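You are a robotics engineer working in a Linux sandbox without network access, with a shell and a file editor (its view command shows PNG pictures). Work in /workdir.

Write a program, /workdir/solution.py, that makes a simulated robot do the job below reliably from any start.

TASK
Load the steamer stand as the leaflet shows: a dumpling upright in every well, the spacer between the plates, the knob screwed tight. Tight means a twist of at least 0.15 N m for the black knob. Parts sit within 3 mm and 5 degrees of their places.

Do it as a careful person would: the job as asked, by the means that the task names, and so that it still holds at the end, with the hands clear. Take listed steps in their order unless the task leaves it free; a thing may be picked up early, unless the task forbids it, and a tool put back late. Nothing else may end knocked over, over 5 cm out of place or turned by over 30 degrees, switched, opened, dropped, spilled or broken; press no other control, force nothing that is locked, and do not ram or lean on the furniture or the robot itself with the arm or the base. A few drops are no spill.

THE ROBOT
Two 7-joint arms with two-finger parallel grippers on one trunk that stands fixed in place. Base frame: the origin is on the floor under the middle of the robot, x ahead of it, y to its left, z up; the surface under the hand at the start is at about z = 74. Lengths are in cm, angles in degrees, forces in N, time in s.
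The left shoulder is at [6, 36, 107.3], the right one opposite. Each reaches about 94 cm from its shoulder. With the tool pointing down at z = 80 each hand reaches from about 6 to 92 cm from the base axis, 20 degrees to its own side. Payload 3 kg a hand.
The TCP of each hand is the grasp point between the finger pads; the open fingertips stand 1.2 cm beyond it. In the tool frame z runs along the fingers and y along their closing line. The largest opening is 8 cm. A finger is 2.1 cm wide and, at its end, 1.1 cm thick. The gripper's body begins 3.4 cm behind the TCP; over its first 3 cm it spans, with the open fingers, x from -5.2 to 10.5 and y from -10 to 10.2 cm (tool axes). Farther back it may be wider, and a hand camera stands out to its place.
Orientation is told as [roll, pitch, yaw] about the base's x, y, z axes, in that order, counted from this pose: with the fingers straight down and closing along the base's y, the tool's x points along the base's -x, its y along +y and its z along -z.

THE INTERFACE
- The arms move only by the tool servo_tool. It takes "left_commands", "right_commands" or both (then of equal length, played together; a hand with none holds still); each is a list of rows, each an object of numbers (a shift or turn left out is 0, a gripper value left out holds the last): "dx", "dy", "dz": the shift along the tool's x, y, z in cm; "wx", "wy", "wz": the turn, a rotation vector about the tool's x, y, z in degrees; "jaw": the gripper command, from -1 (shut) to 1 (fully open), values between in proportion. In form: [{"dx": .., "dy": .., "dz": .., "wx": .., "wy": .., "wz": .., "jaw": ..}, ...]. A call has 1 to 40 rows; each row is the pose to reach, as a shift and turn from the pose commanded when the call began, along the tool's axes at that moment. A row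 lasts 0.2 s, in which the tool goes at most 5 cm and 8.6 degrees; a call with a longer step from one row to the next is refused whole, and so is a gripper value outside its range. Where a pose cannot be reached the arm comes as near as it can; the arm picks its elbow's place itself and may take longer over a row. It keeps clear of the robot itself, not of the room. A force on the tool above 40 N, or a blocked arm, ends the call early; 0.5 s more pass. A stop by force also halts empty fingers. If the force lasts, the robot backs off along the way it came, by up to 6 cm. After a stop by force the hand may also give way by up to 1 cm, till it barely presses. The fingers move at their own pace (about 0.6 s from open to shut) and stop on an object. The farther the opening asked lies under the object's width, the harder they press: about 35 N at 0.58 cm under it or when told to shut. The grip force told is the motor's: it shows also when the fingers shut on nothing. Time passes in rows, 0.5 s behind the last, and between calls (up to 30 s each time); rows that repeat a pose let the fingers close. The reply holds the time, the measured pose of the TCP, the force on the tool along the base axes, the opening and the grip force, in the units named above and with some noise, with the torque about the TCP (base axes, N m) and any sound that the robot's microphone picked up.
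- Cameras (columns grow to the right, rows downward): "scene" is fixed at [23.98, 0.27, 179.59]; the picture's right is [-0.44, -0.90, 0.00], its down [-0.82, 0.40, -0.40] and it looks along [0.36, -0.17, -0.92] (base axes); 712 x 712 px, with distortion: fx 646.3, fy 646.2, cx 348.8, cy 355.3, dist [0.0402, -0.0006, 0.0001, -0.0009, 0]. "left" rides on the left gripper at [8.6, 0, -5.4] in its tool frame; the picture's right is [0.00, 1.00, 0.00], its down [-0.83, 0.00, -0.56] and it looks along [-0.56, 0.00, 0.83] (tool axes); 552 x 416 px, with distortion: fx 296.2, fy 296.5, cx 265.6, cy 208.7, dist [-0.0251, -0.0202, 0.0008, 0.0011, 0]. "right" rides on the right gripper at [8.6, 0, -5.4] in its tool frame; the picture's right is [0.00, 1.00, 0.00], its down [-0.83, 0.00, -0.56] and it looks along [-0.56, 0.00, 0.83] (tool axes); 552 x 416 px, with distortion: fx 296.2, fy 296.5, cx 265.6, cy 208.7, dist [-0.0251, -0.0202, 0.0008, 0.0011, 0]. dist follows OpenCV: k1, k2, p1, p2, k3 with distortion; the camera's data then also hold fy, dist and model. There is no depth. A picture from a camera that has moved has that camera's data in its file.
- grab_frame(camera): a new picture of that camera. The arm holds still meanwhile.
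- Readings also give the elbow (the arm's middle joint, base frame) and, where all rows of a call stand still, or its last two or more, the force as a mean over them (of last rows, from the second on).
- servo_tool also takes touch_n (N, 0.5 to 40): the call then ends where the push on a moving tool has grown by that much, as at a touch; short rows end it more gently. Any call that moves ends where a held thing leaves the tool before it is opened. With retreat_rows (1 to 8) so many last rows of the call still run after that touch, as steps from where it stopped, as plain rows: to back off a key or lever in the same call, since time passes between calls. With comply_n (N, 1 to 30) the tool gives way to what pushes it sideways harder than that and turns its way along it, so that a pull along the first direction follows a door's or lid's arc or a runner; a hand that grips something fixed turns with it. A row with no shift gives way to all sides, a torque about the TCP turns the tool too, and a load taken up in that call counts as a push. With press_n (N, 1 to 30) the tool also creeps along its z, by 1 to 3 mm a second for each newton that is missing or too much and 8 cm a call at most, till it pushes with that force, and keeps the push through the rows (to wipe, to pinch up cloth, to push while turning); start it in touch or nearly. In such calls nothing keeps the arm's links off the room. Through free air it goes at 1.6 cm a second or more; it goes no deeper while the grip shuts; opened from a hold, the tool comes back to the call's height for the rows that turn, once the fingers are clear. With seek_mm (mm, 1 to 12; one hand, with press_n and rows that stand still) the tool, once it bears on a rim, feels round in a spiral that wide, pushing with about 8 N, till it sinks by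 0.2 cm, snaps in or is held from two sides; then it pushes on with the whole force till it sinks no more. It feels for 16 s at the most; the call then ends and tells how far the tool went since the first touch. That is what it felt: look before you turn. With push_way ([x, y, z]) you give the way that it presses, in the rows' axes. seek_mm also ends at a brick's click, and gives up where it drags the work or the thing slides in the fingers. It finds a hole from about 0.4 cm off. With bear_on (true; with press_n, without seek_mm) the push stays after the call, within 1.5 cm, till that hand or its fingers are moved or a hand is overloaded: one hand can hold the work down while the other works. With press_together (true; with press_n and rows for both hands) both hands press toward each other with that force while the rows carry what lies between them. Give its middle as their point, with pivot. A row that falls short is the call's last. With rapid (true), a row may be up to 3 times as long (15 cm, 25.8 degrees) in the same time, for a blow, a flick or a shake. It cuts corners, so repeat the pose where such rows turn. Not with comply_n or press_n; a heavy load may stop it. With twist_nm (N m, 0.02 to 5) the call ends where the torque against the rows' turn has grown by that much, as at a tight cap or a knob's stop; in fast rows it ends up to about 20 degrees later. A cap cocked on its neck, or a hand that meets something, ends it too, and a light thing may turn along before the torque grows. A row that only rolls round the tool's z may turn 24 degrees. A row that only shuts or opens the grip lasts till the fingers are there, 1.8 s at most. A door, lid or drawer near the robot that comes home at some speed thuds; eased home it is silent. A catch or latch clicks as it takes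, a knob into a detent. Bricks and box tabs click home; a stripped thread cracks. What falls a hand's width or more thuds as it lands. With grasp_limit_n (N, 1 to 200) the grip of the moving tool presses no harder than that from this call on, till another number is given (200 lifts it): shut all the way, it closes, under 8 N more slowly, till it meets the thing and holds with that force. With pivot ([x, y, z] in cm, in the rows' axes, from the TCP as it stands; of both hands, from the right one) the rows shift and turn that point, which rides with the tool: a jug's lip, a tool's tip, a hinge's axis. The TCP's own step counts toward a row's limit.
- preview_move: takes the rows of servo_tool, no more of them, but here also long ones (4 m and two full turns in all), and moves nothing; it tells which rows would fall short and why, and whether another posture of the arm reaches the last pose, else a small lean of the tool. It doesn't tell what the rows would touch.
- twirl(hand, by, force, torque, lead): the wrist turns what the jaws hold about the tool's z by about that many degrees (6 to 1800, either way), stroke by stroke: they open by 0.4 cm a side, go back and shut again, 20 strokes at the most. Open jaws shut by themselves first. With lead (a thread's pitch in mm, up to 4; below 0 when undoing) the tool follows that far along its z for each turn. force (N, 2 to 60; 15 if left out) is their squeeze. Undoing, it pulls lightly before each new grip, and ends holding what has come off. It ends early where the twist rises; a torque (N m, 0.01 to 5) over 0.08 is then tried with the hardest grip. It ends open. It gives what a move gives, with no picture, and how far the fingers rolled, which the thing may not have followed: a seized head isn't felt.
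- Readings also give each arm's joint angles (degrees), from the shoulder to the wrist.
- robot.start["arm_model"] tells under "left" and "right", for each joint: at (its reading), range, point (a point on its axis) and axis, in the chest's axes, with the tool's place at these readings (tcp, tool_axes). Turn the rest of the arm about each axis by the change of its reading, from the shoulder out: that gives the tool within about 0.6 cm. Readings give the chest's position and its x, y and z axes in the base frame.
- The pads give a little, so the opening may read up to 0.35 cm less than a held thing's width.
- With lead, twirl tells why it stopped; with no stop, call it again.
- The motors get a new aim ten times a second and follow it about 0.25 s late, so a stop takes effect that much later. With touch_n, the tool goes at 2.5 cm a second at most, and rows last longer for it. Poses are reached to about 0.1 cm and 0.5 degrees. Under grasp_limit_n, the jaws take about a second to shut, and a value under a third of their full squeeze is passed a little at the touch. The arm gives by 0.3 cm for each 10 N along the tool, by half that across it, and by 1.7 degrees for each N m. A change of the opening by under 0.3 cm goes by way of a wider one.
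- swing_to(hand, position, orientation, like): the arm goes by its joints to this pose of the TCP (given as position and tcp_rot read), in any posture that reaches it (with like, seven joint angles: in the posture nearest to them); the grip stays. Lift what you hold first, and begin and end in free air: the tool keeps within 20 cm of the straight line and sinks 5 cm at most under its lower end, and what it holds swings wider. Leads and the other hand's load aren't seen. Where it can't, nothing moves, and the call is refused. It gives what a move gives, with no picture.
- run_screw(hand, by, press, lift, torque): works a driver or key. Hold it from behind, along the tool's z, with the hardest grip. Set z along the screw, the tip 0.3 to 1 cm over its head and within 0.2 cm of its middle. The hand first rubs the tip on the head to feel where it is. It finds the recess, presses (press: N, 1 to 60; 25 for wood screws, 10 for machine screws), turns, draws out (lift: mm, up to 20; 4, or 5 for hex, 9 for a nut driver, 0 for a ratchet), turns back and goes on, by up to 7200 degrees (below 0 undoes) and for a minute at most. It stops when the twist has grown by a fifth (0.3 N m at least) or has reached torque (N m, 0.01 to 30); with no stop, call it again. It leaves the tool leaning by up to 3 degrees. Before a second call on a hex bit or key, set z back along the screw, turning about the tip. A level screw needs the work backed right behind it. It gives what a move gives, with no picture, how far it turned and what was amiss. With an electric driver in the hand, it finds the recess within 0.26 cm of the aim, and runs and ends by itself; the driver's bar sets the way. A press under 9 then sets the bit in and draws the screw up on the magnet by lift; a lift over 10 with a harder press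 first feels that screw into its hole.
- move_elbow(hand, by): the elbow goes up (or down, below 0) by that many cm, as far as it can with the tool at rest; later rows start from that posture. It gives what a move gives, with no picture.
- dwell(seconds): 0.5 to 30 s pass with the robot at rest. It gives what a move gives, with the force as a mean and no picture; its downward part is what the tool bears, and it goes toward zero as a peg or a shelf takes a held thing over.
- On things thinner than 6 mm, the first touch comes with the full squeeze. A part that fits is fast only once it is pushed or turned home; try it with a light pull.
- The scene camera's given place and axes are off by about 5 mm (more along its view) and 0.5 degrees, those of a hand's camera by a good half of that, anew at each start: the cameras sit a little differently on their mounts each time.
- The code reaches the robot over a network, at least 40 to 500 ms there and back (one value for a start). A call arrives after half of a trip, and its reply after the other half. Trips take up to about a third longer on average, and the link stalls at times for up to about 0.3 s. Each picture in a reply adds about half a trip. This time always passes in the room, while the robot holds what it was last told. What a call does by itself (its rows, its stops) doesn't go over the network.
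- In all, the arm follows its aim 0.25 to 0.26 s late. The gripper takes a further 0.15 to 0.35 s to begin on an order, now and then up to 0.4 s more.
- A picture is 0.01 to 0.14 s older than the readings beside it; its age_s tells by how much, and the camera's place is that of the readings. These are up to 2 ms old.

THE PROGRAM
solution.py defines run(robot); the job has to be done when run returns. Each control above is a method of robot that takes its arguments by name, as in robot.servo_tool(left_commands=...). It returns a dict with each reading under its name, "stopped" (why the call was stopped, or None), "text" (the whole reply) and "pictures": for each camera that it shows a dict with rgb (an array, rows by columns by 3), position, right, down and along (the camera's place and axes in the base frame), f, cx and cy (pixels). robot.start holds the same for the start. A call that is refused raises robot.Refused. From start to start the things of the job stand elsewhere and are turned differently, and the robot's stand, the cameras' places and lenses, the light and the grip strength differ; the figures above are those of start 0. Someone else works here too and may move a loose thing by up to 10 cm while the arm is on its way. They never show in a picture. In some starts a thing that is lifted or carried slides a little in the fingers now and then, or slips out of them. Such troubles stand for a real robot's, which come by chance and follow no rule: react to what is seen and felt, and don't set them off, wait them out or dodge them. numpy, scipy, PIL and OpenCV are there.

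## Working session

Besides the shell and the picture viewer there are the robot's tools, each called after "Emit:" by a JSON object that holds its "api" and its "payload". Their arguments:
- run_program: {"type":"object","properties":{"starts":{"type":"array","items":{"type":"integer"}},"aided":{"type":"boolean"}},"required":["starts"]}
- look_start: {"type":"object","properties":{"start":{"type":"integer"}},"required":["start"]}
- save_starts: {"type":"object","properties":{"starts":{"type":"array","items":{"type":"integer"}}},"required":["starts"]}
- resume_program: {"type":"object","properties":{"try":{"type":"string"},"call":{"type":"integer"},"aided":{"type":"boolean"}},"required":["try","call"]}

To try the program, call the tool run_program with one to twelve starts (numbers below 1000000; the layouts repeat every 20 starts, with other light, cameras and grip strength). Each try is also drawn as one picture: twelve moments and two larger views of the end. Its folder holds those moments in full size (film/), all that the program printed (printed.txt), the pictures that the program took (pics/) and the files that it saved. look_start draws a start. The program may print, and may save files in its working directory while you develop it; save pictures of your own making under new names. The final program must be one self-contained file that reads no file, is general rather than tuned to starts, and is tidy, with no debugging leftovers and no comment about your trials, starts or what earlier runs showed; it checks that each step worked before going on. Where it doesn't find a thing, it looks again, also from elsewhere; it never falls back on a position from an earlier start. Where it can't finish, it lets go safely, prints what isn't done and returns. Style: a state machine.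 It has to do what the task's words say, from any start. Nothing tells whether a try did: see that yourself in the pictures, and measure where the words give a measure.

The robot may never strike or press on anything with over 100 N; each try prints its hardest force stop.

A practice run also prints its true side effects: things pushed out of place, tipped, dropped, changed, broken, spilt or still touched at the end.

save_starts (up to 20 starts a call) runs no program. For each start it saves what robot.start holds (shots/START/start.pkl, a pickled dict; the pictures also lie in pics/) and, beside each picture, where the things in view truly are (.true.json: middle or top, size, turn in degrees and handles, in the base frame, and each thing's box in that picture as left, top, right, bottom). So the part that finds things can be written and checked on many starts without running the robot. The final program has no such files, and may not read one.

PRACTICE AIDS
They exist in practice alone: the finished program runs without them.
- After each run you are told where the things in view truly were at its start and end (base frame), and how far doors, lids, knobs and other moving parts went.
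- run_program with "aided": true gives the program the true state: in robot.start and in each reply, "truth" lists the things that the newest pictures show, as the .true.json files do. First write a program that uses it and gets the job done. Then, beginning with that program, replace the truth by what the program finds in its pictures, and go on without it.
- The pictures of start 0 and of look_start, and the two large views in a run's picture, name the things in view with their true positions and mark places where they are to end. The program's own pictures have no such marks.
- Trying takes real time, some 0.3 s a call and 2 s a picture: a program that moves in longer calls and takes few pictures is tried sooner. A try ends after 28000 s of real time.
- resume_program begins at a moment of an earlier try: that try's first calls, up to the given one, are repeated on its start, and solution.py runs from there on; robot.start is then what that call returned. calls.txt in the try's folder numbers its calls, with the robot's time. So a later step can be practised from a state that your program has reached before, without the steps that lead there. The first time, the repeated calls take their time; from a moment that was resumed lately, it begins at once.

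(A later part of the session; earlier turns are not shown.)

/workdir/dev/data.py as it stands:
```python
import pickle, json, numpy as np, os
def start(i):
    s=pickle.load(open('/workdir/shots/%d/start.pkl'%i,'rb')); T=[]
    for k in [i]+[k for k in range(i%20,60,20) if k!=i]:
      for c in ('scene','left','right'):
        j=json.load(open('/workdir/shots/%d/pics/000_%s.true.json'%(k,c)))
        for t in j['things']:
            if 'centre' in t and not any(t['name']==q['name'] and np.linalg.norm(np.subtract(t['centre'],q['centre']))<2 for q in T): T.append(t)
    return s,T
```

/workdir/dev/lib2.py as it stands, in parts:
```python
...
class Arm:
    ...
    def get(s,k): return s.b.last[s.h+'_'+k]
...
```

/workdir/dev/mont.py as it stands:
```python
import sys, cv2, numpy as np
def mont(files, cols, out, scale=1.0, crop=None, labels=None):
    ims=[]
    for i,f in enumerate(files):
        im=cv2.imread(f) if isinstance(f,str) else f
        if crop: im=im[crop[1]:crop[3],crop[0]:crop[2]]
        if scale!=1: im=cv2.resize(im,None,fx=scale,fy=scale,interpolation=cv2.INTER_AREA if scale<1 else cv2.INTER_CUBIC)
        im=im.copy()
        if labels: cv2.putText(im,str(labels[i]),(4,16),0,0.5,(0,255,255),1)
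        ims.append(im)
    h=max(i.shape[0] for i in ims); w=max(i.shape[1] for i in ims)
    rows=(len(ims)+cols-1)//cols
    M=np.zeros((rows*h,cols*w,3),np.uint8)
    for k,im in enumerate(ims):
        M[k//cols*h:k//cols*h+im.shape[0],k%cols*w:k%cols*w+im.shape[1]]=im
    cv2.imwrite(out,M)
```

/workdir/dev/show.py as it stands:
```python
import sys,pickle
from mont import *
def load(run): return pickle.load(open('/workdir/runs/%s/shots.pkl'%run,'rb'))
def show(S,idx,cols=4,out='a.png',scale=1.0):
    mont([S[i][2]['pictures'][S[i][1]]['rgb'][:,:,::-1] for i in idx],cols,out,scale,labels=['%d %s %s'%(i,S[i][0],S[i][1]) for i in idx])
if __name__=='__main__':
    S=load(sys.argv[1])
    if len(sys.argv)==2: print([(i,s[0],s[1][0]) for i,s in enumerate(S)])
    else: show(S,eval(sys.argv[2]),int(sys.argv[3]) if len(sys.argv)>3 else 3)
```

```bash
cd /workdir; cat dev/proto2.py; cat runs/016_start12/log.txt | head -80
```

```text
import numpy as np, cv2, pickle, time
from scipy.spatial.transform import Rotation as Rot
R0=np.diag([-1.,1,-1])
def rpy(r,p,y): return Rot.from_euler('xyz',[r,p,y],degrees=True).as_matrix()@R0
def att(yaw,tilt=0): return rpy(0,tilt,yaw)
def az(a): return np.array([np.cos(np.radians(a)),np.sin(np.radians(a)),0])
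KEYS=['dx','dy','dz','wx','wy','wz']
class Arm:
    def __init__(s,bot,h):
        s.b=bot; s.h=h; s.cp=s.p; s.cR=s.R
        r=bot.last[h+'_tcp_rot']; s.tilt=r[1]; s.yaw=r[2]
    @property
    def p(s): return np.array(s.b.last[s.h+'_position'])
    @property
    def R(s): return rpy(*s.b.last[s.h+'_tcp_rot'])
    def get(s,k): return s.b.last[s.h+'_'+k]
    def log(s,tag):
        l=s.b.last; extra=[x for x in l['text'].split('\n') if not x.startswith(('t:','left_','right_','chest','left joints','right joints'))]
        print('%6.1f'%l['t'],s.h[0],tag,'p',s.get('position'),'r',s.get('tcp_rot'),'F',s.get('contact_force'),'T',s.get('torque'),'op',s.get('opening'),s.get('finger_force'),'J',s.get('joint angles'),extra)
    def sync(s):
        s.cp=s.p; s.cR=s.R
    def go(s,p=None,yaw=None,tilt=None,step=4.,jaw=None,hold=1,tag='go',**kw):
        p=s.cp if p is None else np.array(p,float); yaw=s.yaw if yaw is None else yaw; tilt=s.tilt if tilt is None else tilt
        n=int(max(1,np.ceil(np.linalg.norm(p-s.cp)/step),np.ceil(np.hypot(yaw-s.yaw,tilt-s.tilt)/7.5)))
        path=[(s.cp+(p-s.cp)*i/n,att(s.yaw+(yaw-s.yaw)*i/n,s.tilt+(tilt-s.tilt)*i/n)) for i in list(range(1,n+1))+[n]*hold]
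        s.yaw,s.tilt=yaw,tilt
        per=40 if np.hypot(yaw-s.yaw,0)<1 and n<=39 and np.allclose(path[0][1],path[-1][1],atol=0.05) else 22
        for k in range(0,len(path),per):
            rows=[]
            for q,Q in path[k:k+per]:
                r=dict(zip(KEYS,map(float,np.r_[s.cR.T@(q-s.cp),Rot.from_matrix(s.cR.T@Q).as_rotvec(degrees=True)])))
                if jaw is not None: r['jaw']=jaw
                rows.append(r)
            rep=s.b.upd(s.b.r.servo_tool(**{s.h+'_commands':rows},**kw))
            p0=s.cp; s.cp,s.cR=q,Q
            if rep['stopped']:
                d=q-p0
                if np.linalg.norm(d)>1e-6: s.cp=p0+d*np.clip((s.p-p0)@d/(d@d),0,1)
                break
            if 'press_n' in kw: s.cp=s.p
        s.log(tag+' %s'%np.round(p,2))
        return rep
    def settle(s,p,tol=0.05,n=4):
        p=np.array(p,float)
        for i in range(n):
            e=p-s.p
            if np.linalg.norm(e[:2])<tol: break
            s.go(s.cp+e*0.8,hold=0,tag='settle')
    def jaw(s,w,**kw):
        s.b.upd(s.b.r.servo_tool(**{s.h+'_commands':[{'jaw':w/4-1}]*1},**kw)); s.log('jaw %.1f'%w)
class Bot:
    def __init__(s,robot):
        s.r=robot; s.last=dict(robot.start); s.shots=[]
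        s.L=Arm(s,'left'); s.Rr=Arm(s,'right')
    def upd(s,rep):
        s.last.update(rep); return rep
    def shot(s,c,name=''):
        rep=s.r.grab_frame(camera=c); s.last['truth']=rep.get('truth')
        s.shots.append((name,c,dict(rep,state={k:v for k,v in s.last.items() if k not in('pictures','arm_model')})))
        return rep['pictures'][c]
    def save(s): pickle.dump(s.shots,open('shots.pkl','wb'))
    def things(s,name): return [t for t in s.last['truth'] if name in t['name'] and 'leaflet' not in t['name']]
    def tell(s,name):
        for t in s.things(name): print('      TRUE',t['name'],t['centre'],'yaw',t['yaw'],'tilt',t['tilt'],t['foot_top_z'])
    def look(s,target,dist,R):
        return np.array(target)-dist*(R@[-0.5625,0,0.8268])-R@[8.62,0,-5.41]
def run(robot):
    b=Bot(robot); L,R=b.L,b.Rr
    try: job(b,L,R)
    finally: b.save()
def job(b,L,R):
    robot=b.r
    up=np.array([0,0,1.]); flat=np.array([1,1,0.])
    def near(name,p):
        return min((np.array(t['centre'])*flat for t in b.things(name)),key=lambda c:np.linalg.norm(c-p))
    S=np.array([56,-3,0.])
    R.go([50,-28,95],yaw=60,tilt=-15)
    P=np.array([53,24,0.]); yaw=70; T=52
    off=0.2*az(yaw)
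    L.go(P+off+up*95,yaw,T); L.go(P+off+up*84,jaw=0)
    rep=robot.preview_move(left_commands=[{'dz':5},{'dz':5,'dx':30},{'dz':5,'dx':-60},{'wz':-170}]); print({k:v for k,v in rep.items() if k!='truth'})
    L.go(P+off+up*79.5); L.settle(P+off+up*79.5); L.go(L.cp-up*1.4,step=0.5,touch_n=4)
    L.jaw(0); g=L.p-P
    L.go(L.cp+up*14,step=2)
    L.go(S+g+up*13.3,step=3); L.settle(S+g+up*13.3)
    L.go(L.cp-up*2,step=0.2,touch_n=4,hold=0)
    L.go(L.cp-up*9.5,step=0.5,touch_n=5,hold=0)
    L.jaw(3.5); L.go(L.cp-L.cR[:,2]*6,step=2); L.go(L.cp+up*12); L.go([55,30,100],0,0); b.shot('scene'); b.tell('steamer')
    def dumpling(D,wa,zb,yaw,T,h):
        R.go(D+up*92,0,T,jaw=0.5); R.go(D+up*82); b.shot('right','d above'); D=near('dumpling',D); R.go(D+up*82); R.go(D+up*(75+h),step=1.5); R.settle(D+up*(75+h),0.07); b.shot('right','d pre')
        R.jaw(0,grasp_limit_n=6); g=R.p-D; g[2]-=75; b.shot('right','d grip')
        R.go(R.cp+up*15,step=2.5); W=S+4.6*az(wa)
        R.go(W+up*92,yaw,step=3); b.shot('right','d over')
        pl=max((t for t in b.things('plate') if abs(t['centre'][1]-S[1])<3),key=lambda t:t['centre'][2])
        W=np.array(pl['centre'])*flat+4.6*az(wa+(pl['yaw']+90+30)%60-30)
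        z=zb+g[2]
        R.go(W+up*(z+0.8),step=2,touch_n=4); R.settle(W+up*(z+0.8)); b.shot('right','d low')
        R.go(R.cp-up*1.3,step=0.15,touch_n=1.2,hold=0); print('   expected z',z,'W',W)
        R.jaw(4.5); R.go(R.cp*flat+up*92,step=2); b.shot('right','d done')
        for t in b.things('dumpling')+b.things('steamer'):
            if np.linalg.norm(np.array(t['centre'])*flat-S)<8: print('      TRUE',t['name'],t['centre'],'yaw',t['yaw'],'tilt',t['tilt'])
    ds=[np.array([x,y,0.]) for x in (50,60) for y in (-19,-28.5,-38)]
    dumpling(ds[0],0,77.5,-30,15,2.6); dumpling(ds[1],120,77.5,90,15,2.5); dumpling(ds[2],240,77.5,210,15,2.7)
    C=np.array([72,-19,0.]); S=near('stand',S)
    R.go(C+up*92,0,0,jaw=0); R.go(C+up*81); b.shot('right','s above'); R.go(C+up*77.2,step=1.5); R.settle(C+up*77.2)
    R.jaw(0,grasp_limit_n=20); g=R.p-C; b.shot('right','s grip')
    R.go(R.cp+up*14,step=2.5); R.go(S+g+up*13.3,step=3); R.settle(S+g+up*13.3); b.shot('right','s over')
    R.go(R.cp-up*2,step=0.2,touch_n=4,hold=0); b.shot('right','s in')
    R.go(R.cp*[1,1,0]+up*84.7,step=0.5,touch_n=4,hold=0); R.jaw(3); R.go(R.cp*[1,1,0]+up*93); b.shot('right','s done'); b.tell('spacer'); b.tell('steamer')
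    R.go([50,-28,95],yaw=60,tilt=-15); S=near('stand',S)
    P=np.array([69.5,14,0.])
    L.go(P+up*95,0,0,jaw=0); L.go(P+up*82); b.shot('left','p2 above'); L.go(P+up*77.9,step=1.5); L.settle(P+up*77.9)
    L.jaw(0); g=L.p-P; b.shot('left','p2 grip'); L.go(L.cp+up*14,step=2)
    L.go(S+up*(g[2]+13.5),60,step=3); L.settle(S+up*(g[2]+13.3)); b.shot('left','p2 over'); b.shot('right','p2 over')
    L.go(L.cp-up*2,step=0.2,touch_n=4,hold=0); b.shot('left','p2 in')
    L.go(L.cp-up*4,step=0.4,touch_n=5,hold=0); b.shot('left','p2 down'); L.jaw(3.5); L.go(L.cp+up*10); L.go([55,30,100],0,0); b.shot('scene'); b.tell('steamer'); b.tell('spacer')
    dumpling(ds[3],60,83.3,60,0,2.3); dumpling(ds[4],180,83.3,0,0,2.4); dumpling(ds[5],300,83.3,-60,0,2.5)
    R.go([50,-28,95],yaw=60,tilt=-15); S=near('stand',S)
    K=np.array([72,32,0.])
    L.go(K+up*95,0,0,jaw=0.3); L.go(K+up*82); b.shot('left','k above'); L.go(K+up*77.3,step=1.5); L.settle(K+up*77.3)
    L.jaw(0); g=L.p-K; b.shot('left','k grip'); L.go(L.cp+up*14,step=2)
    L.go(S+g+up*13.4,step=3); L.settle(S+g+up*13.3); b.shot('left','k over'); b.shot('right','k over')
    L.go(L.cp-up*2,step=0.15,touch_n=4,hold=0); b.shot('right','k on'); b.tell('knob'); b.tell('steamer')
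   1.2 r go [ 60. -26. 113.] p [59.83, -26.09, 112.78] r [0.0, 9.6, 0.0] F [0.1, -0.4, 0.7] T [-0.01, -0.03, 0.0] op 8.01 0.1 []
   2.7 l go [ 60.  26. 113.] p [60.0, 25.92, 112.95] r [0.0, 10.0, 0.0] F [-0.1, -0.6, -1.1] T [-0.01, -0.01, 0.0] op 7.99 0.1 []
   5.2 l go [ 38.  42. 103.] p [38.21, 42.24, 102.99] r [-0.3, -0.2, 0.2] F [0.0, -0.1, -0.2] T [0.03, -0.01, 0.01] op 7.99 0.1 []
   6.0 r go [ 59.9  -26.11 112.75] p [59.92, -26.01, 112.86] r [-0.1, 10.4, 0.0] F [0.4, 0.6, -0.2] T [-0.01, 0.0, -0.02] op 8.01 0.0 []
   8.0 r go [ 65. -33.  94.] p [65.08, -33.23, 94.0] r [-0.1, -10.1, 0.3] F [0.4, 0.2, 0.3] T [0.04, 0.03, -0.01] op 5.98 0.0 []
   9.2 r go [ 65. -33.  83.] p [65.16, -32.63, 82.94] r [-0.1, -10.1, -0.3] F [0.4, 0.3, 0.9] T [-0.03, 0.01, 0.0] op 5.98 0.2 []
  12.1 r go [ 65.  -33.   77.5] p [64.97, -32.95, 77.67] r [0.2, -9.7, 0.2] F [0.1, -0.6, 0.5] T [0.01, 0.04, 0.02] op 5.98 0.0 []
  15.2 r jaw 0.0 p [64.92, -33.0, 77.57] r [0.1, -9.7, 0.2] F [-0.2, -0.2, -0.4] T [0.0, -0.02, 0.01] op 3.62 6.8 []
HELD dumpling [ 0.03 -0.    0.67] 0
  16.7 r go [ 65. -33.  83.] p [64.92, -33.09, 83.09] r [-0.1, -10.1, -0.2] F [0.3, 0.5, 0.0] T [0.01, 0.0, -0.02] op 3.62 7.5 []
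  18.1 r go [ 65. -33.  92.] p [65.19, -33.07, 91.82] r [0.3, -10.2, 0.2] F [0.1, 0.1, -0.5] T [0.03, 0.03, -0.02] op 3.62 7.2 []
  19.7 r go [ 57. -25.  92.] p [56.98, -24.99, 92.11] r [-0.2, -10.1, -0.3] F [-0.4, -1.4, -0.6] T [0.02, 0.03, 0.0] op 3.62 7.1 []
  21.3 r go [ 65. -33.  92.] p [64.73, -32.97, 92.23] r [0.2, -9.5, 0.4] F [1.0, 0.7, 0.2] T [-0.05, 0.01, -0.03] op 3.62 7.6 []
  22.9 r go [ 57. -25.  92.] p [57.09, -24.92, 91.84] r [-0.4, -10.5, -0.2] F [0.2, 0.1, 0.1] T [0.02, 0.0, -0.01] op 3.62 7.0 []
  24.5 r go [ 65. -33.  92.] p [65.01, -33.12, 91.77] r [0.1, -9.7, -0.1] F [-0.3, 0.1, 0.1] T [0.0, 0.01, 0.02] op 3.62 7.0 []
  25.9 r go [ 65. -33.  83.] p [65.08, -33.15, 83.11] r [0.2, -10.4, -0.2] F [0.5, 0.3, -0.6] T [0.03, -0.01, 0.0] op 3.62 7.6 []
  26.9 r go [ 65.  -33.   79.5] p [65.11, -33.0, 79.58] r [0.1, -9.7, 0.4] F [0.3, 0.8, 1.1] T [0.01, 0.01, -0.01] op 3.62 6.9 []
  29.4 r shift [-0.  -0.  -2.5] p [65.01, -32.72, 77.61] r [0.1, -9.7, 0.4] F [-0.5, 0.2, 0.8] T [0.02, -0.03, 0.0] op 3.62 7.2 ["stopped in row 10 (right hand): the force on the tool changed by as much as was asked; the commanded pose now lies on the row's line, as far along as the tool got"]
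  30.8 r jaw 6.0 p [65.01, -32.72, 77.6] r [0.1, -9.7, 0.4] F [0.3, 0.4, 0.0] T [-0.01, 0.04, 0.01] op 5.97 0.1 []
  32.4 r go [ 65.01 -32.72  94.  ] p [64.97, -32.55, 93.98] r [-0.2, -10.0, -0.1] F [1.0, 0.7, -1.1] T [0.02, 0.04, 0.02] op 5.97 0.2 []
  33.2 r go [ 64.97 -32.55  94.  ] p [65.03, -32.59, 94.03] r [-0.2, -10.1, -0.1] F [-0.4, -0.6, 0.7] T [-0.02, 0.01, 0.03] op 5.97 0.0 []
  36.0 r go [ 55. -33.  94.] p [54.85, -33.12, 94.03] r [0.1, 14.6, 70.2] F [0.1, 0.3, 0.2] T [0.04, 0.01, 0.01] op 5.97 0.1 []
  37.2 r go [ 55. -33.  83.] p [54.63, -32.98, 83.01] r [0.3, 15.1, 70.1] F [-0.3, 0.0, 1.1] T [-0.01, 0.01, 0.02] op 5.97 0.0 []
  40.2 r go [ 55.  -33.   77.5] p [55.34, -33.03, 77.47] r [-0.2, 15.2, 69.9] F [1.2, 0.9, -0.3] T [0.03, -0.01, 0.02] op 5.97 0.1 []
  41.0 r shift [-0.27  0.02  0.02] p [55.11, -33.07, 77.48] r [-0.3, 15.2, 69.9] F [0.4, 0.4, 0.8] T [0.0, 0.02, 0.02] op 5.97 0.0 []
  41.8 r shift [-0.09  0.06  0.02] p [55.06, -33.01, 77.5] r [-0.3, 15.2, 69.9] F [0.1, 0.5, -0.1] T [-0.03, -0.03, 0.01] op 5.97 0.1 []
  45.6 r jaw 0.0 p [55.06, -33.0, 77.5] r [-0.2, 15.2, 70.0] F [-0.5, 0.3, -0.1] T [0.02, 0.01, -0.01] op 3.66 8.3 []
HELD dumpling [-0.11  0.06  0.49] 0
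  47.8 r go [ 55. -33.  83.] p [55.08, -32.94, 82.92] r [-0.2, 14.8, 69.7] F [-0.3, -0.9, -0.4] T [-0.03, 0.0, 0.0] op 3.12 0.0 ['stopped in row 3 (right hand): the held thing left the tool; the commanded pose is now the measured one']
SLID dumpling [0, 0, 83] [-1.41 -0.17  5.34] 0 0 {'name': 'rice dumpling', 'centre': [55.2, -33.0, 76.9], 'size': [3.8, 3.6, 3.9], 'yaw': -15.0, 'tilt': 0, 'foot_top_z': [75.0, 78.9]} 3.12
  49.2 r jaw 6.0 p [55.08, -32.94, 82.92] r [-0.2, 14.8, 69.7] F [0.1, -0.2, 0.8] T [-0.01, -0.02, -0.02] op 5.97 0.1 []
  50.6 r go [ 55.08 -32.94  96.  ] p [54.95, -32.76, 96.01] r [0.1, 15.0, 70.0] F [0.0, -0.3, -0.2] T [-0.02, 0.01, 0.0] op 5.97 0.1 []
      TRUE rice dumpling [55.0, -14.0, 76.9] yaw -90.0 tilt 0 [75.0, 78.9]
      TRUE rice dumpling [55.0, -23.5, 76.9] yaw -53.0 tilt 0 [75.0, 78.9]
      TRUE rice dumpling [55.2, -33.0, 76.9] yaw -15.0 tilt 0 [75.0, 78.9]
      TRUE rice dumpling [65.0, -12.2, 76.9] yaw -44.0 tilt 0 [75.0, 78.9]
      TRUE rice dumpling [65.0, -23.5, 76.9] yaw -53.0 tilt 0 [75.0, 78.9]
      TRUE rice dumpling [65.1, -32.7, 76.9] yaw -16.0 tilt 0 [75.0, 78.9]
  51.5 r go [ 54.95 -32.76  96.01] p [54.97, -32.76, 96.01] r [0.2, 15.1, 70.0] F [0.3, -0.3, 0.4] T [0.0, -0.01, 0.01] op 5.97 0.1 []
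  53.1 r go [ 65.  -23.5  94. ] p [65.32, -23.54, 93.95] r [-0.1, -0.3, 39.8] F [0.3, -0.9, -0.3] T [-0.01, -0.02, 0.02] op 5.97 0.0 []
  54.3 r go [ 65.  -23.5  83. ] p [64.86, -23.61, 83.17] r [-0.2, 0.1, 40.5] F [0.2, 0.0, 0.8] T [-0.02, 0.02, 0.0] op 5.97 0.0 []
  57.4 r go [ 65.  -23.5  77.4] p [64.91, -23.57, 77.32] r [-0.2, 0.0, 40.0] F [-0.6, 0.1, -0.5] T [0.0, 0.01, 0.05] op 5.97 0.0 []
  58.2 r shift [0.07 0.06 0.06] p [65.02, -23.46, 77.36] r [-0.2, 0.0, 40.0] F [0.4, 0.5, 0.8] T [-0.02, 0.0, -0.06] op 5.97 0.0 []
  61.0 r jaw 0.0 p [65.05, -23.46, 77.36] r [0.1, 0.2, 40.0] F [-0.7, 0.6, 0.4] T [0.04, 0.01, 0.02] op 3.66 7.8 []
HELD dumpling [0.06 0.   0.36] 0
  62.4 r go [ 65.  -23.5  83. ] p [64.94, -23.59, 83.04] r [0.0, 0.0, 40.0] F [-0.5, -0.1, -0.9] T [0.0, -0.03, -0.01] op 3.66 7.6 []
  63.9 r go [ 65.  -23.5  92. ] p [64.94, -23.55, 91.98] r [0.0, -0.1, 40.1] F [-0.3, 0.2, 0.5] T [-0.03, -0.03, 0.0] op 3.66 7.3 []
  65.5 r go [ 57.  -15.5  92. ] p [57.12, -15.41, 92.19] r [-0.1, -0.2, 39.6] F [0.4, 0.3, -0.9] T [0.0, 0.03, -0.01] op 3.66 7.2 []
  67.1 r go [ 65.  -23.5  92. ] p [64.78, -23.58, 91.71] r [0.1, -0.1, 40.2] F [0.1, 0.6, 0.3] T [-0.06, -0.01, -0.03] op 3.66 7.3 []
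  68.8 r go [ 57.  -15.5  92. ] p [57.22, -15.43, 92.02] r [-0.3, 0.2, 40.1] F [0.5, 0.1, -1.0] T [0.04, -0.02, 0.03] op 3.66 7.6 []
  70.3 r go [ 65.  -23.5  92. ] p [64.91, -23.51, 92.05] r [0.2, -0.1, 39.7] F [0.3, -0.6, -0.4] T [-0.02, -0.01, 0.02] op 3.66 7.1 []
  71.7 r go [ 65.  -23.5  83. ] p [65.28, -23.61, 82.81] r [0.1, -0.1, 40.2] F [0.3, 0.6, 0.1] T [0.0, 0.04, -0.01] op 3.66 7.6 []
  72.8 r go [ 65.  -23.5  79.4] p [64.77, -23.57, 79.67] r [-0.2, 0.2, 40.2] F [0.4, -0.3, -0.5] T [0.01, 0.01, 0.0] op 3.66 7.5 []
  75.6 r shift [-0.  -0.  -2.5] p [64.81, -23.28, 77.34] r [-0.2, 0.2, 40.2] F [1.0, -0.8, 0.1] T [-0.01, 0.0, 0.0] op 3.66 7.3 ["stopped in row 10 (right hand): the force on the tool changed by as much as was asked; the commanded pose now lies on the row's line, as far along as the tool got"]
  77.0 r jaw 6.0 p [64.81, -23.28, 77.34] r [-0.2, 0.2, 40.2] F [0.6, 0.1, 0.2] T [-0.03, -0.01, 0.01] op 5.97 0.1 []
  78.6 r go [ 64.81 -23.28  94.  ] p [64.92, -23.29, 93.87] r [0.0, -0.2, 39.7] F [0.3, -0.7, -0.6] T [0.02, 0.02, -0.02] op 5.97 0.0 []
  79.4 r go [ 64.92 -23.29  94.  ] p [64.87, -23.31, 94.06] r [0.3, 0.3, 40.1] F [0.2, 0.9, -0.1] T [-0.01, 0.0, -0.01] op 5.97 0.1 []
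  82.5 r go [ 77. -14.  94.] p [77.09, -14.14, 94.28] r [-0.1, 0.1, -0.1] F [-0.1, -0.2, 0.6] T [0.0, -0.01, -0.02] op 4.1 0.1 []
  84.9 r go [ 77. -14.  83.] p [76.62, -13.99, 82.55] r [0.0, -0.4, 0.2] F [0.4, 0.0, -0.1] T [-0.02, -0.02, -0.01] op 4.0 0.0 []
  88.0 r go [ 77.  -14.   77.2] p [77.16, -13.87, 77.53] r [0.3, 0.0, -0.3] F [-0.1, 0.2, -0.1] T [0.0, 0.02, -0.01] op 4.0 0.2 []
  88.8 r shift [-0.13 -0.1  -0.26] p [77.1, -13.94, 77.23] r [0.3, -0.1, -0.3] F [0.2, 0.7, -0.8] T [-0.03, -0.04, -0.02] op 4.0 0.2 []
  89.6 r shift [-0.08 -0.05 -0.02] p [77.0, -14.08, 77.19] r [0.3, -0.1, -0.3] F [0.2, 0.4, 0.6] T [0.0, -0.01, -0.01] op 4.0 0.1 []
  91.6 r jaw 0.0 p [76.99, -14.05, 77.19] r [0.1, 0.1, -0.3] F [-0.6, 1.3, -0.2] T [0.03, -0.02, -0.03] op 2.11 17.5 []
HELD spacer [-0.01 -0.05  1.09] 0
  93.1 r go [ 77. -14.  83.] p [77.16, -14.05, 83.0] r [0.1, 0.1, 0.2] F [0.8, 0.4, 0.4] T [-0.04, -0.03, -0.01] op 2.15 0.2 []
SLID spacer [0, 0, 83] [-0.04  0.09  5.81] 0 0 {'name': 'brass spacer', 'centre': [77.2, -14.0, 76.1], 'size': [2.2, 2.1, 2.2], 'yaw': -83.0, 'tilt': 0, 'foot_top_z': [75.0, 77.2]} 2.15
  95.0 r jaw 6.0 p [77.15, -14.05, 82.96] r [0.1, 0.1, 0.2] F [-0.2, -0.2, 0.2] T [-0.01, 0.02, 0.01] op 5.97 0.0 []
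  96.5 r go [ 77.15 -14.05  96.  ] p [77.1, -14.08, 95.88] r [0.1, 0.0, -0.3] F [1.1, -0.4, -0.7] T [0.0, -0.02, -0.01] op 5.97 0.0 []
      TRUE brass spacer [77.2, -14.0, 76.1] yaw -83.0 tilt 0 [75.0, 77.2]
 100.6 r go [ 38. -44. 103.] p [37.96, -43.8, 103.38] r [-0.3, 0.0, 0.3] F [0.5, 0.6, 0.7] T [0.0, -0.03, 0.0] op 5.97 0.0 []
 101.3 l go [ 38.23  42.2  103.02] p [38.23, 42.2, 103.02] r [-0.2, 0.0, 0.2] F [-1.4, 0.7, 0.4] T [-0.01, 0.03, 0.02] op 7.99 0.0 []
 103.3 l go [58. 29. 94.] p [58.26, 28.95, 94.02] r [0.3, 0.2, -0.2] F [-1.2, 0.4, 0.3] T [-0.01, -0.02, -0.03] op 4.01 0.0 []
 104.5 l go [58. 29. 83.] p [58.04, 28.8, 83.03] r [0.0, -0.3, -0.2] F [0.1, 0.7, 1.6] T [-0.01, -0.02, 0.02] op 4.01 0.1 []
 107.3 l go [58.  29.  77.9] p [57.65, 29.23, 77.75] r [-0.2, 0.0, 0.2] F [0.3, -0.5, -0.1] T [-0.02, 0.0, 0.02] op 4.01 0.0 []
 108.2 l shift [ 0.28 -0.18  0.12] p [57.89, 29.08, 77.92] r [-0.2, 0.0, 0.2] F [-0.1, 0.7, 0.2] T [0.0, -0.01, -0.02] op 4.01 0.1 []
 109.0 l shift [ 0.09 -0.06 -0.02] p [58.08, 29.0, 77.94] r [-0.2, -0.1, 0.2] F [-0.2, 0.4, -0.7] T [0.02, 0.0, -0.01] op 4.01 0.1 []
 110.4 l jaw 0.0 p [58.07, 29.0, 77.93] r [-0.2, -0.1, 0.2] F [-0.5, 0.3, 1.2] T [0.0, 0.01, 0.01] op 1.96 39.0 []
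HELD plate [0.07 0.   1.13] 0
 111.7 l go [58. 29. 83.] p [57.99, 28.98, 82.92] r [0.0, 0.4, 0.1] F [0.5, 1.4, -1.0] T [0.04, 0.06, 0.04] op 1.96 38.8 []
 113.1 l go [58. 29. 92.] p [57.81, 29.06, 92.11] r [0.2, -0.3, 0.2] F [0.5, 0.5, 0.6] T [0.03, 0.03, 0.0] op 0.01 30.6 ['heard: thud']
```

```bash
cd /workdir; tail -n +81 runs/016_start12/log.txt | cut -c1-260; echo ======; grep -n -E "SLID|MOVED|GONE|BLOCK|EXC|left the tool|thud" runs/016_start*/log.txt | cut -c1-330
```

```text
SLID plate [0, 0, 92] [ 0.12  0.28 14.18] 0 0 {'name': 'steamer plate', 'centre': [57.7, 29.4, 76.8], 'size': [16.0, 16.0, 3.6], 'yaw': -90.0, 'tilt': 0, 'foot_top_z': [75.0, 78.6]} 0.01
 114.7 l jaw 6.0 p [57.81, 29.05, 92.09] r [0.2, -0.3, 0.2] F [0.4, 0.1, -0.5] T [-0.01, -0.01, 0.0] op 5.99 0.1 []
 115.5 l go [57.81 29.05 96.  ] p [57.98, 28.86, 95.97] r [-0.2, -0.1, -0.4] F [0.9, 0.9, -0.6] T [0.01, -0.03, -0.01] op 5.99 0.1 []
      TRUE steamer plate [74.5, 19.0, 76.8] yaw -90.0 tilt 0 [75.0, 78.6]
      TRUE steamer plate [57.7, 29.4, 76.8] yaw -90.0 tilt 0 [75.0, 78.6]
 116.5 l go [57.98 28.86 95.97] p [58.04, 28.95, 95.98] r [0.0, 0.4, 0.2] F [-0.4, -0.1, 0.3] T [-0.01, 0.0, -0.03] op 5.99 0.1 []
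 119.6 l go [77. 37. 94.] p [77.21, 37.05, 94.06] r [0.1, -0.1, 79.9] F [-0.3, 0.9, -0.9] T [-0.01, 0.0, 0.01] op 5.22 0.0 []
 120.8 l go [77. 37. 83.] p [77.02, 37.02, 83.05] r [-0.2, 0.2, 80.3] F [0.8, -0.1, 0.8] T [0.02, 0.0, 0.01] op 5.22 0.0 []
 124.0 l go [77.  37.  76.9] p [76.73, 36.9, 76.95] r [-0.3, -0.3, 79.7] F [-0.6, -0.1, 0.4] T [0.0, 0.03, 0.0] op 5.22 0.1 []
 124.8 l shift [ 0.22  0.08 -0.04] p [77.01, 36.93, 76.91] r [-0.3, -0.3, 79.7] F [-0.4, -0.6, 1.0] T [0.04, 0.02, -0.02] op 5.22 0.0 []
 126.2 l jaw 0.0 p [77.0, 36.91, 76.89] r [-0.3, -0.3, 79.7] F [-0.1, 0.1, 0.7] T [0.05, -0.01, 0.01] op 3.01 39.5 []
HELD knob [-0.09  0.02  0.39] 0
 127.6 l go [77. 37. 83.] p [76.97, 37.14, 83.04] r [0.2, 0.0, 80.2] F [0.7, -0.2, -0.7] T [0.01, 0.0, -0.03] op 3.01 38.9 []
 129.0 l go [77. 37. 92.] p [77.17, 37.2, 91.84] r [-0.1, 0.2, 79.7] F [-0.1, -0.1, -1.2] T [0.01, 0.01, 0.03] op 3.01 38.7 []
 130.7 l go [69. 29. 92.] p [68.84, 28.79, 92.36] r [0.1, -0.1, 80.2] F [0.5, 0.2, 0.3] T [0.03, -0.01, 0.02] op 3.01 39.0 []
 132.3 l go [77. 37. 92.] p [77.0, 37.02, 91.62] r [-0.1, 0.2, 80.1] F [0.7, 0.2, -0.1] T [-0.01, -0.04, 0.0] op 3.01 38.9 []
 133.9 l go [69. 29. 92.] p [69.01, 28.81, 92.01] r [0.2, -0.5, 79.7] F [0.4, 0.0, 0.4] T [-0.02, 0.05, -0.02] op 3.01 39.2 []
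 135.5 l go [77. 37. 92.] p [76.93, 37.12, 91.93] r [0.0, 0.3, 80.2] F [0.4, -0.5, 0.7] T [-0.02, -0.01, -0.02] op 3.01 38.8 []
 136.9 l go [77. 37. 83.] p [76.96, 37.02, 82.9] r [-0.1, -0.1, 79.8] F [-0.2, 1.6, -0.5] T [0.06, 0.0, -0.01] op 3.0 38.8 []
 138.1 l go [77.  37.  78.9] p [77.12, 37.0, 79.22] r [-0.1, 0.0, 79.9] F [0.1, 0.2, 0.0] T [-0.01, -0.03, 0.03] op 3.0 38.8 []
 140.8 l shift [-0.  -0.  -2.5] p [77.16, 37.08, 76.92] r [0.0, 0.0, 79.9] F [-0.2, -0.2, 0.0] T [0.0, 0.02, 0.01] op 3.0 39.1 ["stopped in row 10 (left hand): the force on the tool changed by as much as was asked; the commanded pose now lies on the row's line
 142.1 l jaw 5.2 p [77.16, 37.08, 76.92] r [0.0, 0.0, 79.9] F [-1.0, 0.8, 0.1] T [0.02, 0.01, -0.01] op 5.21 0.2 []
 143.7 l go [77.16 37.08 94.  ] p [77.28, 37.09, 94.21] r [-0.1, -0.1, 79.9] F [1.4, -1.0, -0.5] T [0.01, 0.02, -0.03] op 5.21 0.0 []
======
runs/016_start1/log.txt:47:  79.6 r go [ 53.8 -21.8  83. ] p [53.88, -21.76, 82.93] r [0.2, -0.2, 39.9] F [1.1, -0.6, 0.5] T [0.01, 0.0, 0.01] op 2.11 0.0 ['stopped in row 3 (right hand): the held thing left the tool; the commanded pose is now the measured one']
runs/016_start1/log.txt:48:SLID dumpling [0, 0, 83] [0.02 0.16 5.59] 0 0 {'name': 'rice dumpling', 'centre': [53.8, -21.6, 76.9], 'size': [3.8, 3.6, 3.9], 'yaw': -136.0, 'tilt': 0, 'foot_top_z': [75.0, 78.9]} 2.11
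runs/016_start1/log.txt:79:MOVED plate [58. 29.  0.] [61.5 33.3  0. ]
runs/016_start1/log.txt:81:MOVED plate [61.5 33.3  0. ] [63.9 36.4  0. ]
runs/016_start12/log.txt:29:  47.8 r go [ 55. -33.  83.] p [55.08, -32.94, 82.92] r [-0.2, 14.8, 69.7] F [-0.3, -0.9, -0.4] T [-0.03, 0.0, 0.0] op 3.12 0.0 ['stopped in row 3 (right hand): the held thing left the tool; the commanded pose is now the measured one']
runs/016_start12/log.txt:30:SLID dumpling [0, 0, 83] [-1.41 -0.17  5.34] 0 0 {'name': 'rice dumpling', 'centre': [55.2, -33.0, 76.9], 'size': [3.8, 3.6, 3.9], 'yaw': -15.0, 'tilt': 0, 'foot_top_z': [75.0, 78.9]} 3.12
runs/016_start12/log.txt:66:SLID spacer [0, 0, 83] [-0.04  0.09  5.81] 0 0 {'name': 'brass spacer', 'centre': [77.2, -14.0, 76.1], 'size': [2.2, 2.1, 2.2], 'yaw': -83.0, 'tilt': 0, 'foot_top_z': [75.0, 77.2]} 2.15
runs/016_start12/log.txt:80: 113.1 l go [58. 29. 92.] p [57.81, 29.06, 92.11] r [0.2, -0.3, 0.2] F [0.5, 0.5, 0.6] T [0.03, 0.03, 0.0] op 0.01 30.6 ['heard: thud']
runs/016_start12/log.txt:81:SLID plate [0, 0, 92] [ 0.12  0.28 14.18] 0 0 {'name': 'steamer plate', 'centre': [57.7, 29.4, 76.8], 'size': [16.0, 16.0, 3.6], 'yaw': -90.0, 'tilt': 0, 'foot_top_z': [75.0, 78.6]} 0.01
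runs/016_start13/log.txt:43:MOVED dumpling [ 50.  -28.5   0. ] [ 54.4 -24.    0. ]
runs/016_start13/log.txt:45:MOVED dumpling [ 54.4 -24.    0. ] [ 55.8 -22.5   0. ]
runs/016_start4/log.txt:66:SLID spacer [0, 0, 83] [ 1.19 -0.12  4.06] 0 0 {'name': 'brass spacer', 'centre': [87.7, -14.1, 76.1], 'size': [2.2, 2.1, 2.2], 'yaw': -90.0, 'tilt': 0, 'foot_top_z': [75.0, 77.2]} 0.0
runs/016_start6/log.txt:7:MOVED dumpling [ 55.2 -27.3   0. ] [ 59.8 -29.9   0. ]
runs/016_start6/log.txt:9:MOVED dumpling [ 59.8 -29.9   0. ] [ 62.  -31.2   0. ]
runs/016_start6/log.txt:34:SLID dumpling [0, 0, 92] [ 0.04 -0.07  0.04] 0 3 {'name': 'rice dumpling', 'centre': [66.3, -26.4, 91.5], 'size': [3.8, 3.6, 3.9], 'yaw': 33.0, 'tilt': 3, 'foot_top_z': [89.4, 93.5]} 3.48
runs/016_start6/log.txt:37:SLID dumpling [0, 0, 92] [-0.04 -0.01  0.02] 3 6 {'name': 'rice dumpling', 'centre': [66.3, -26.3, 91.4], 'size': [3.8, 3.6, 3.9], 'yaw': 34.0, 'tilt': 6, 'foot_top_z': [89.2, 93.6]} 3.48
runs/016_start7/log.txt:43:MOVED dumpling [ 55.  -18.5   0. ] [ 59.8 -21.9   0. ]
runs/016_start9/log.txt:77:MOVED plate [58. 39.  0.] [63.1 47.5  0. ]
```

```bash
cd /workdir; ls runs/016_start12 runs/016_start12/pics | head -60; cat runs/016_start12/printed.txt | tail -20; cd dev; python show.py 016_start12
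```

```text
runs/016_start12:
calls.txt
film
film.png
log.txt
pics
printed.txt
shots.pkl
solution.py

runs/016_start12/pics:
000_left.json
000_left.png
000_right.json
000_right.png
000_scene.json
000_scene.png
003_right.json
003_right.png
004_left.json
004_left.png
010_right.json
010_right.png
014_right.json
014_right.png
024_right.json
024_right.png
034_right.json
034_right.png
040_right.json
040_right.png
043_right.json
043_right.png
046_right.json
046_right.png
051_right.json
051_right.png
056_right.json
056_right.png
066_right.json
066_right.png
076_right.json
076_right.png
082_right.json
082_right.png
085_right.json
085_right.png
088_right.json
088_right.png
094_left.json
094_left.png
100_left.json
100_left.png
104_left.json
104_left.png
107_left.json
107_left.png
112_left.json
112_left.png
117_left.json
[(0, 'survey', 'r'), (1, 'survey', 'l'), (2, 'dumpling above', 'r'), (3, 'dumpling grip', 'r'), (4, 'dumpling held', 'r'), (5, 'dumpling above', 'r'), (6, 'dumpling grip', 'r'), (7, 'dumpling slid', 'r'), (8, 'dumpling lost', 'r'), (9, 'dumpling above', 'r'), (10, 'dumpling grip', 'r'), (11, 'dumpling held', 'r'), (12, 'spacer above', 'r'), (13, 'spacer grip', 'r'), (14, 'spacer slid', 'r'), (15, 'spacer lost', 'r'), (16, 'plate above', 'l'), (17, 'plate grip', 'l'), (18, 'plate slid', 'l'), (19, 'plate lost', 'l'), (20, 'knob above', 'l'), (21, 'knob grip', 'l'), (22, 'knob held', 'l')]
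```

```bash
cd /workdir/dev; python show.py 008_start3; python show.py 015_start11; python show.py 016_start12 "[0,1,2,3,12,13,16,17,20,21,22,19]" 4
```

```text
[(0, '', 's'), (1, 'd above', 'r'), (2, 'd pre', 'r'), (3, 'd grip', 'r'), (4, 'd over', 'r'), (5, 'd low', 'r'), (6, 'd done', 'r'), (7, 'd above', 'r'), (8, 'd pre', 'r'), (9, 'd grip', 'r'), (10, 'd over', 'r'), (11, 'd low', 'r'), (12, 'd done', 'r'), (13, 'd above', 'r'), (14, 'd pre', 'r'), (15, 'd grip', 'r'), (16, 'd over', 'r'), (17, 'd low', 'r'), (18, 'd done', 'r'), (19, 's above', 'r'), (20, 's grip', 'r'), (21, 's over', 'r'), (22, 's in', 'r'), (23, 's done', 'r'), (24, 'p2 above', 'l'), (25, 'p2 grip', 'l'), (26, 'p2 over', 'l'), (27, 'p2 over', 'r'), (28, 'p2 in', 'l'), (29, 'p2 down', 'l'), (30, '', 's'), (31, 'd above', 'r'), (32, 'd pre', 'r'), (33, 'd grip', 'r'), (34, 'd over', 'r'), (35, 'd low', 'r'), (36, 'd done', 'r'), (37, 'd above', 'r'), (38, 'd pre', 'r'), (39, 'd grip', 'r'), (40, 'd over', 'r'), (41, 'd low', 'r'), (42, 'd done', 'r'), (43, 'd above', 'r'), (44, 'd pre', 'r'), (45, 'd grip', 'r'), (46, 'd over', 'r'), (47, 'd low', 'r'), (48, 'd done', 'r'), (49, 'k above', 'l'), (50, 'k grip', 'l'), (51, 'k over', 'l'), (52, 'k over', 'r'), (53, 'k on', 'r')]
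[(0, 'survey', 'r'), (1, 'survey', 'l'), (2, 'cal plate', 'l'), (3, 'cal plate', 'l'), (4, 'cal plate', 'l'), (5, 'cal plate', 'l'), (6, 'cal stand', 'l'), (7, 'cal stand', 'l'), (8, 'cal stand', 'l'), (9, 'cal stand', 'l'), (10, 'cal stand', 'r'), (11, 'cal stand', 'r'), (12, 'cal stand', 'r'), (13, 'cal stand', 'r'), (14, 'dumpling above', 'r'), (15, 'dumpling grip', 'r'), (16, 'dumpling held', 'r'), (17, 'dumpling above', 'r'), (18, 'dumpling grip', 'r'), (19, 'dumpling held', 'r'), (20, 'spacer above', 'r'), (21, 'spacer grip', 'r'), (22, 'spacer held', 'r'), (23, 'plate above', 'l'), (24, 'plate grip', 'l'), (25, 'plate held', 'l'), (26, 'knob above', 'l'), (27, 'knob grip', 'l'), (28, 'knob held', 'l')]
```

View /workdir/dev/a.png

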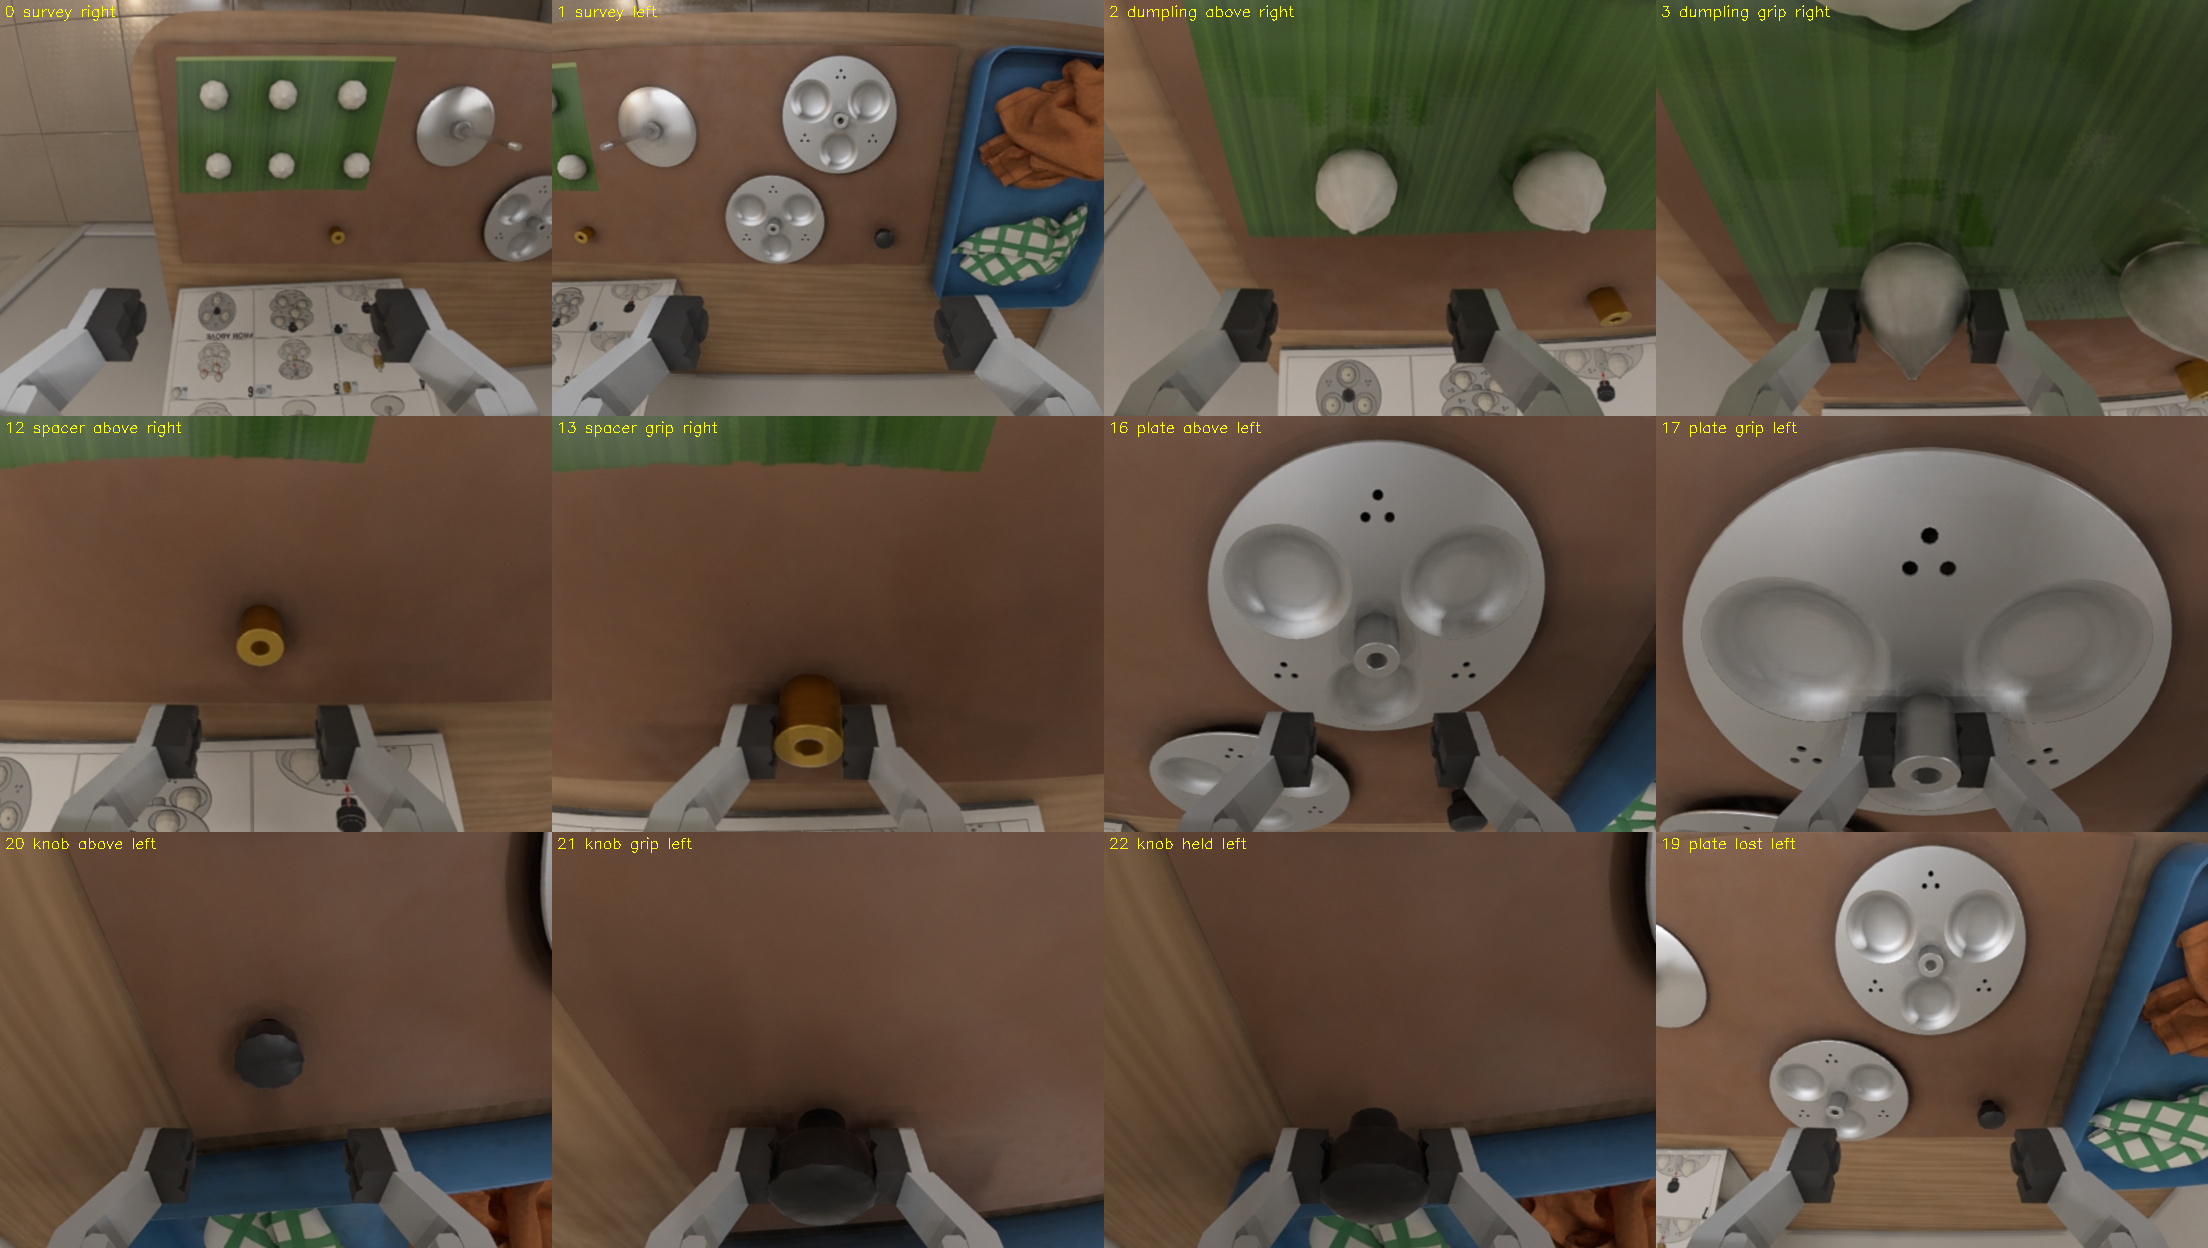

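```bash
cd /workdir/dev; python show.py 008_start3 "[4,5,6,16,17,18,21,23,26,27,29,34,46,48,51,52]" 4; python - <<'E'
from data import *
import collections
for i in (0,3,4,7,9,10,14):
    s,T=start(i)
    B=[t for t in T if 'board' in t['name']][0]['centre']
    print(i,B,s['chest position'] if 'chest position' in s else '')
    for t in T:
        if not any(k in t['name'] for k in ('dumpling','plate','stand','knob','spacer','board')) or 'leaflet' in t['name']: print('   ',t['name'],np.round(np.array(t['centre'])-[B[0],B[1],0],1),t.get('size'),t.get('yaw'),t.get('tilt'),t.get('foot_top_z'))
print(s.keys()); print(s['arm_model']['left'])
E
```

```text
0 [60.5, -8.6, 74.5] [0.01, -0.03, 107.31]
3 [61.0, -3.0, 74.5] [0.01, -0.0, 107.31]
4 [76.7, 1.9, 74.5] [-0.02, 0.01, 107.3]
7 [66.0, 7.0, 74.5] [-0.0, -0.01, 107.29]
9 [66.0, 12.0, 74.5] [0.0, -0.02, 107.29]
    steamer stand leaflet [ 33.8 -18.4  87.3] [42.0, 19.3, 26.5] -90.0 0 [74.0, 100.5]
10 [56.0, 2.0, 74.5] [0.01, 0.01, 107.31]
    steamer stand leaflet [ 30.5 -16.5  87.3] [42.0, 19.3, 26.5] -95.0 0 [74.0, 100.5]
14 [60.2, 11.9, 74.5] [-0.01, -0.0, 107.31]
    steamer stand leaflet [ 33.6 -20.7  87.3] [42.0, 19.3, 26.5] -90.0 0 [74.0, 100.5]
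dict_keys(['stopped', 'text', 't', 'left_position', 'left_tcp_rot', 'left_contact_force', 'left_torque', 'left_opening', 'left_finger_force', 'left_joint angles', 'left_elbow', 'right_position', 'right_tcp_rot', 'right_contact_force', 'right_torque', 'right_opening', 'right_finger_force', 'right_joint angles', 'right_elbow', 'chest position', 'chest axes', 'pictures', 'arm_model'])
{'at': [13.35, -6.99, 4.82, 134.1, 0.74, 52.87, 17.69], 'range': [[-164.0, 164.0], [-99.0, 99.0], [-164.0, 164.0], [6.0, 174.0], [-164.0, 164.0], [-33.0, 179.0], [-209.0, 119.0]], 'point': [[6.0, 36.0, 0.0], [6.0, 36.0, 0.0], [2.26, 36.89, 31.36], [10.03, 34.33, 32.37], [43.91, 23.41, 15.76], [43.91, 23.41, 15.76], [52.3, 20.73, 5.06]], 'axis': [[0.0, 0.0, -1.0], [0.2309, 0.973, 0.0], [0.1185, -0.0281, -0.9926], [0.3113, 0.9502, 0.0102], [-0.7595, 0.2424, 0.6036], [0.304, 0.9527, 0.0], [0.0001, 0.0, 1.0]], 'slides': [False, False, False, False, False, False, False], 'tcp': [52.29, 20.73, -4.94], 'tool_axes': [[-1.0, 0.0, 0.0001], [0.0, 1.0, 0.0], [-0.0001, 0.0, -1.0]]}
```

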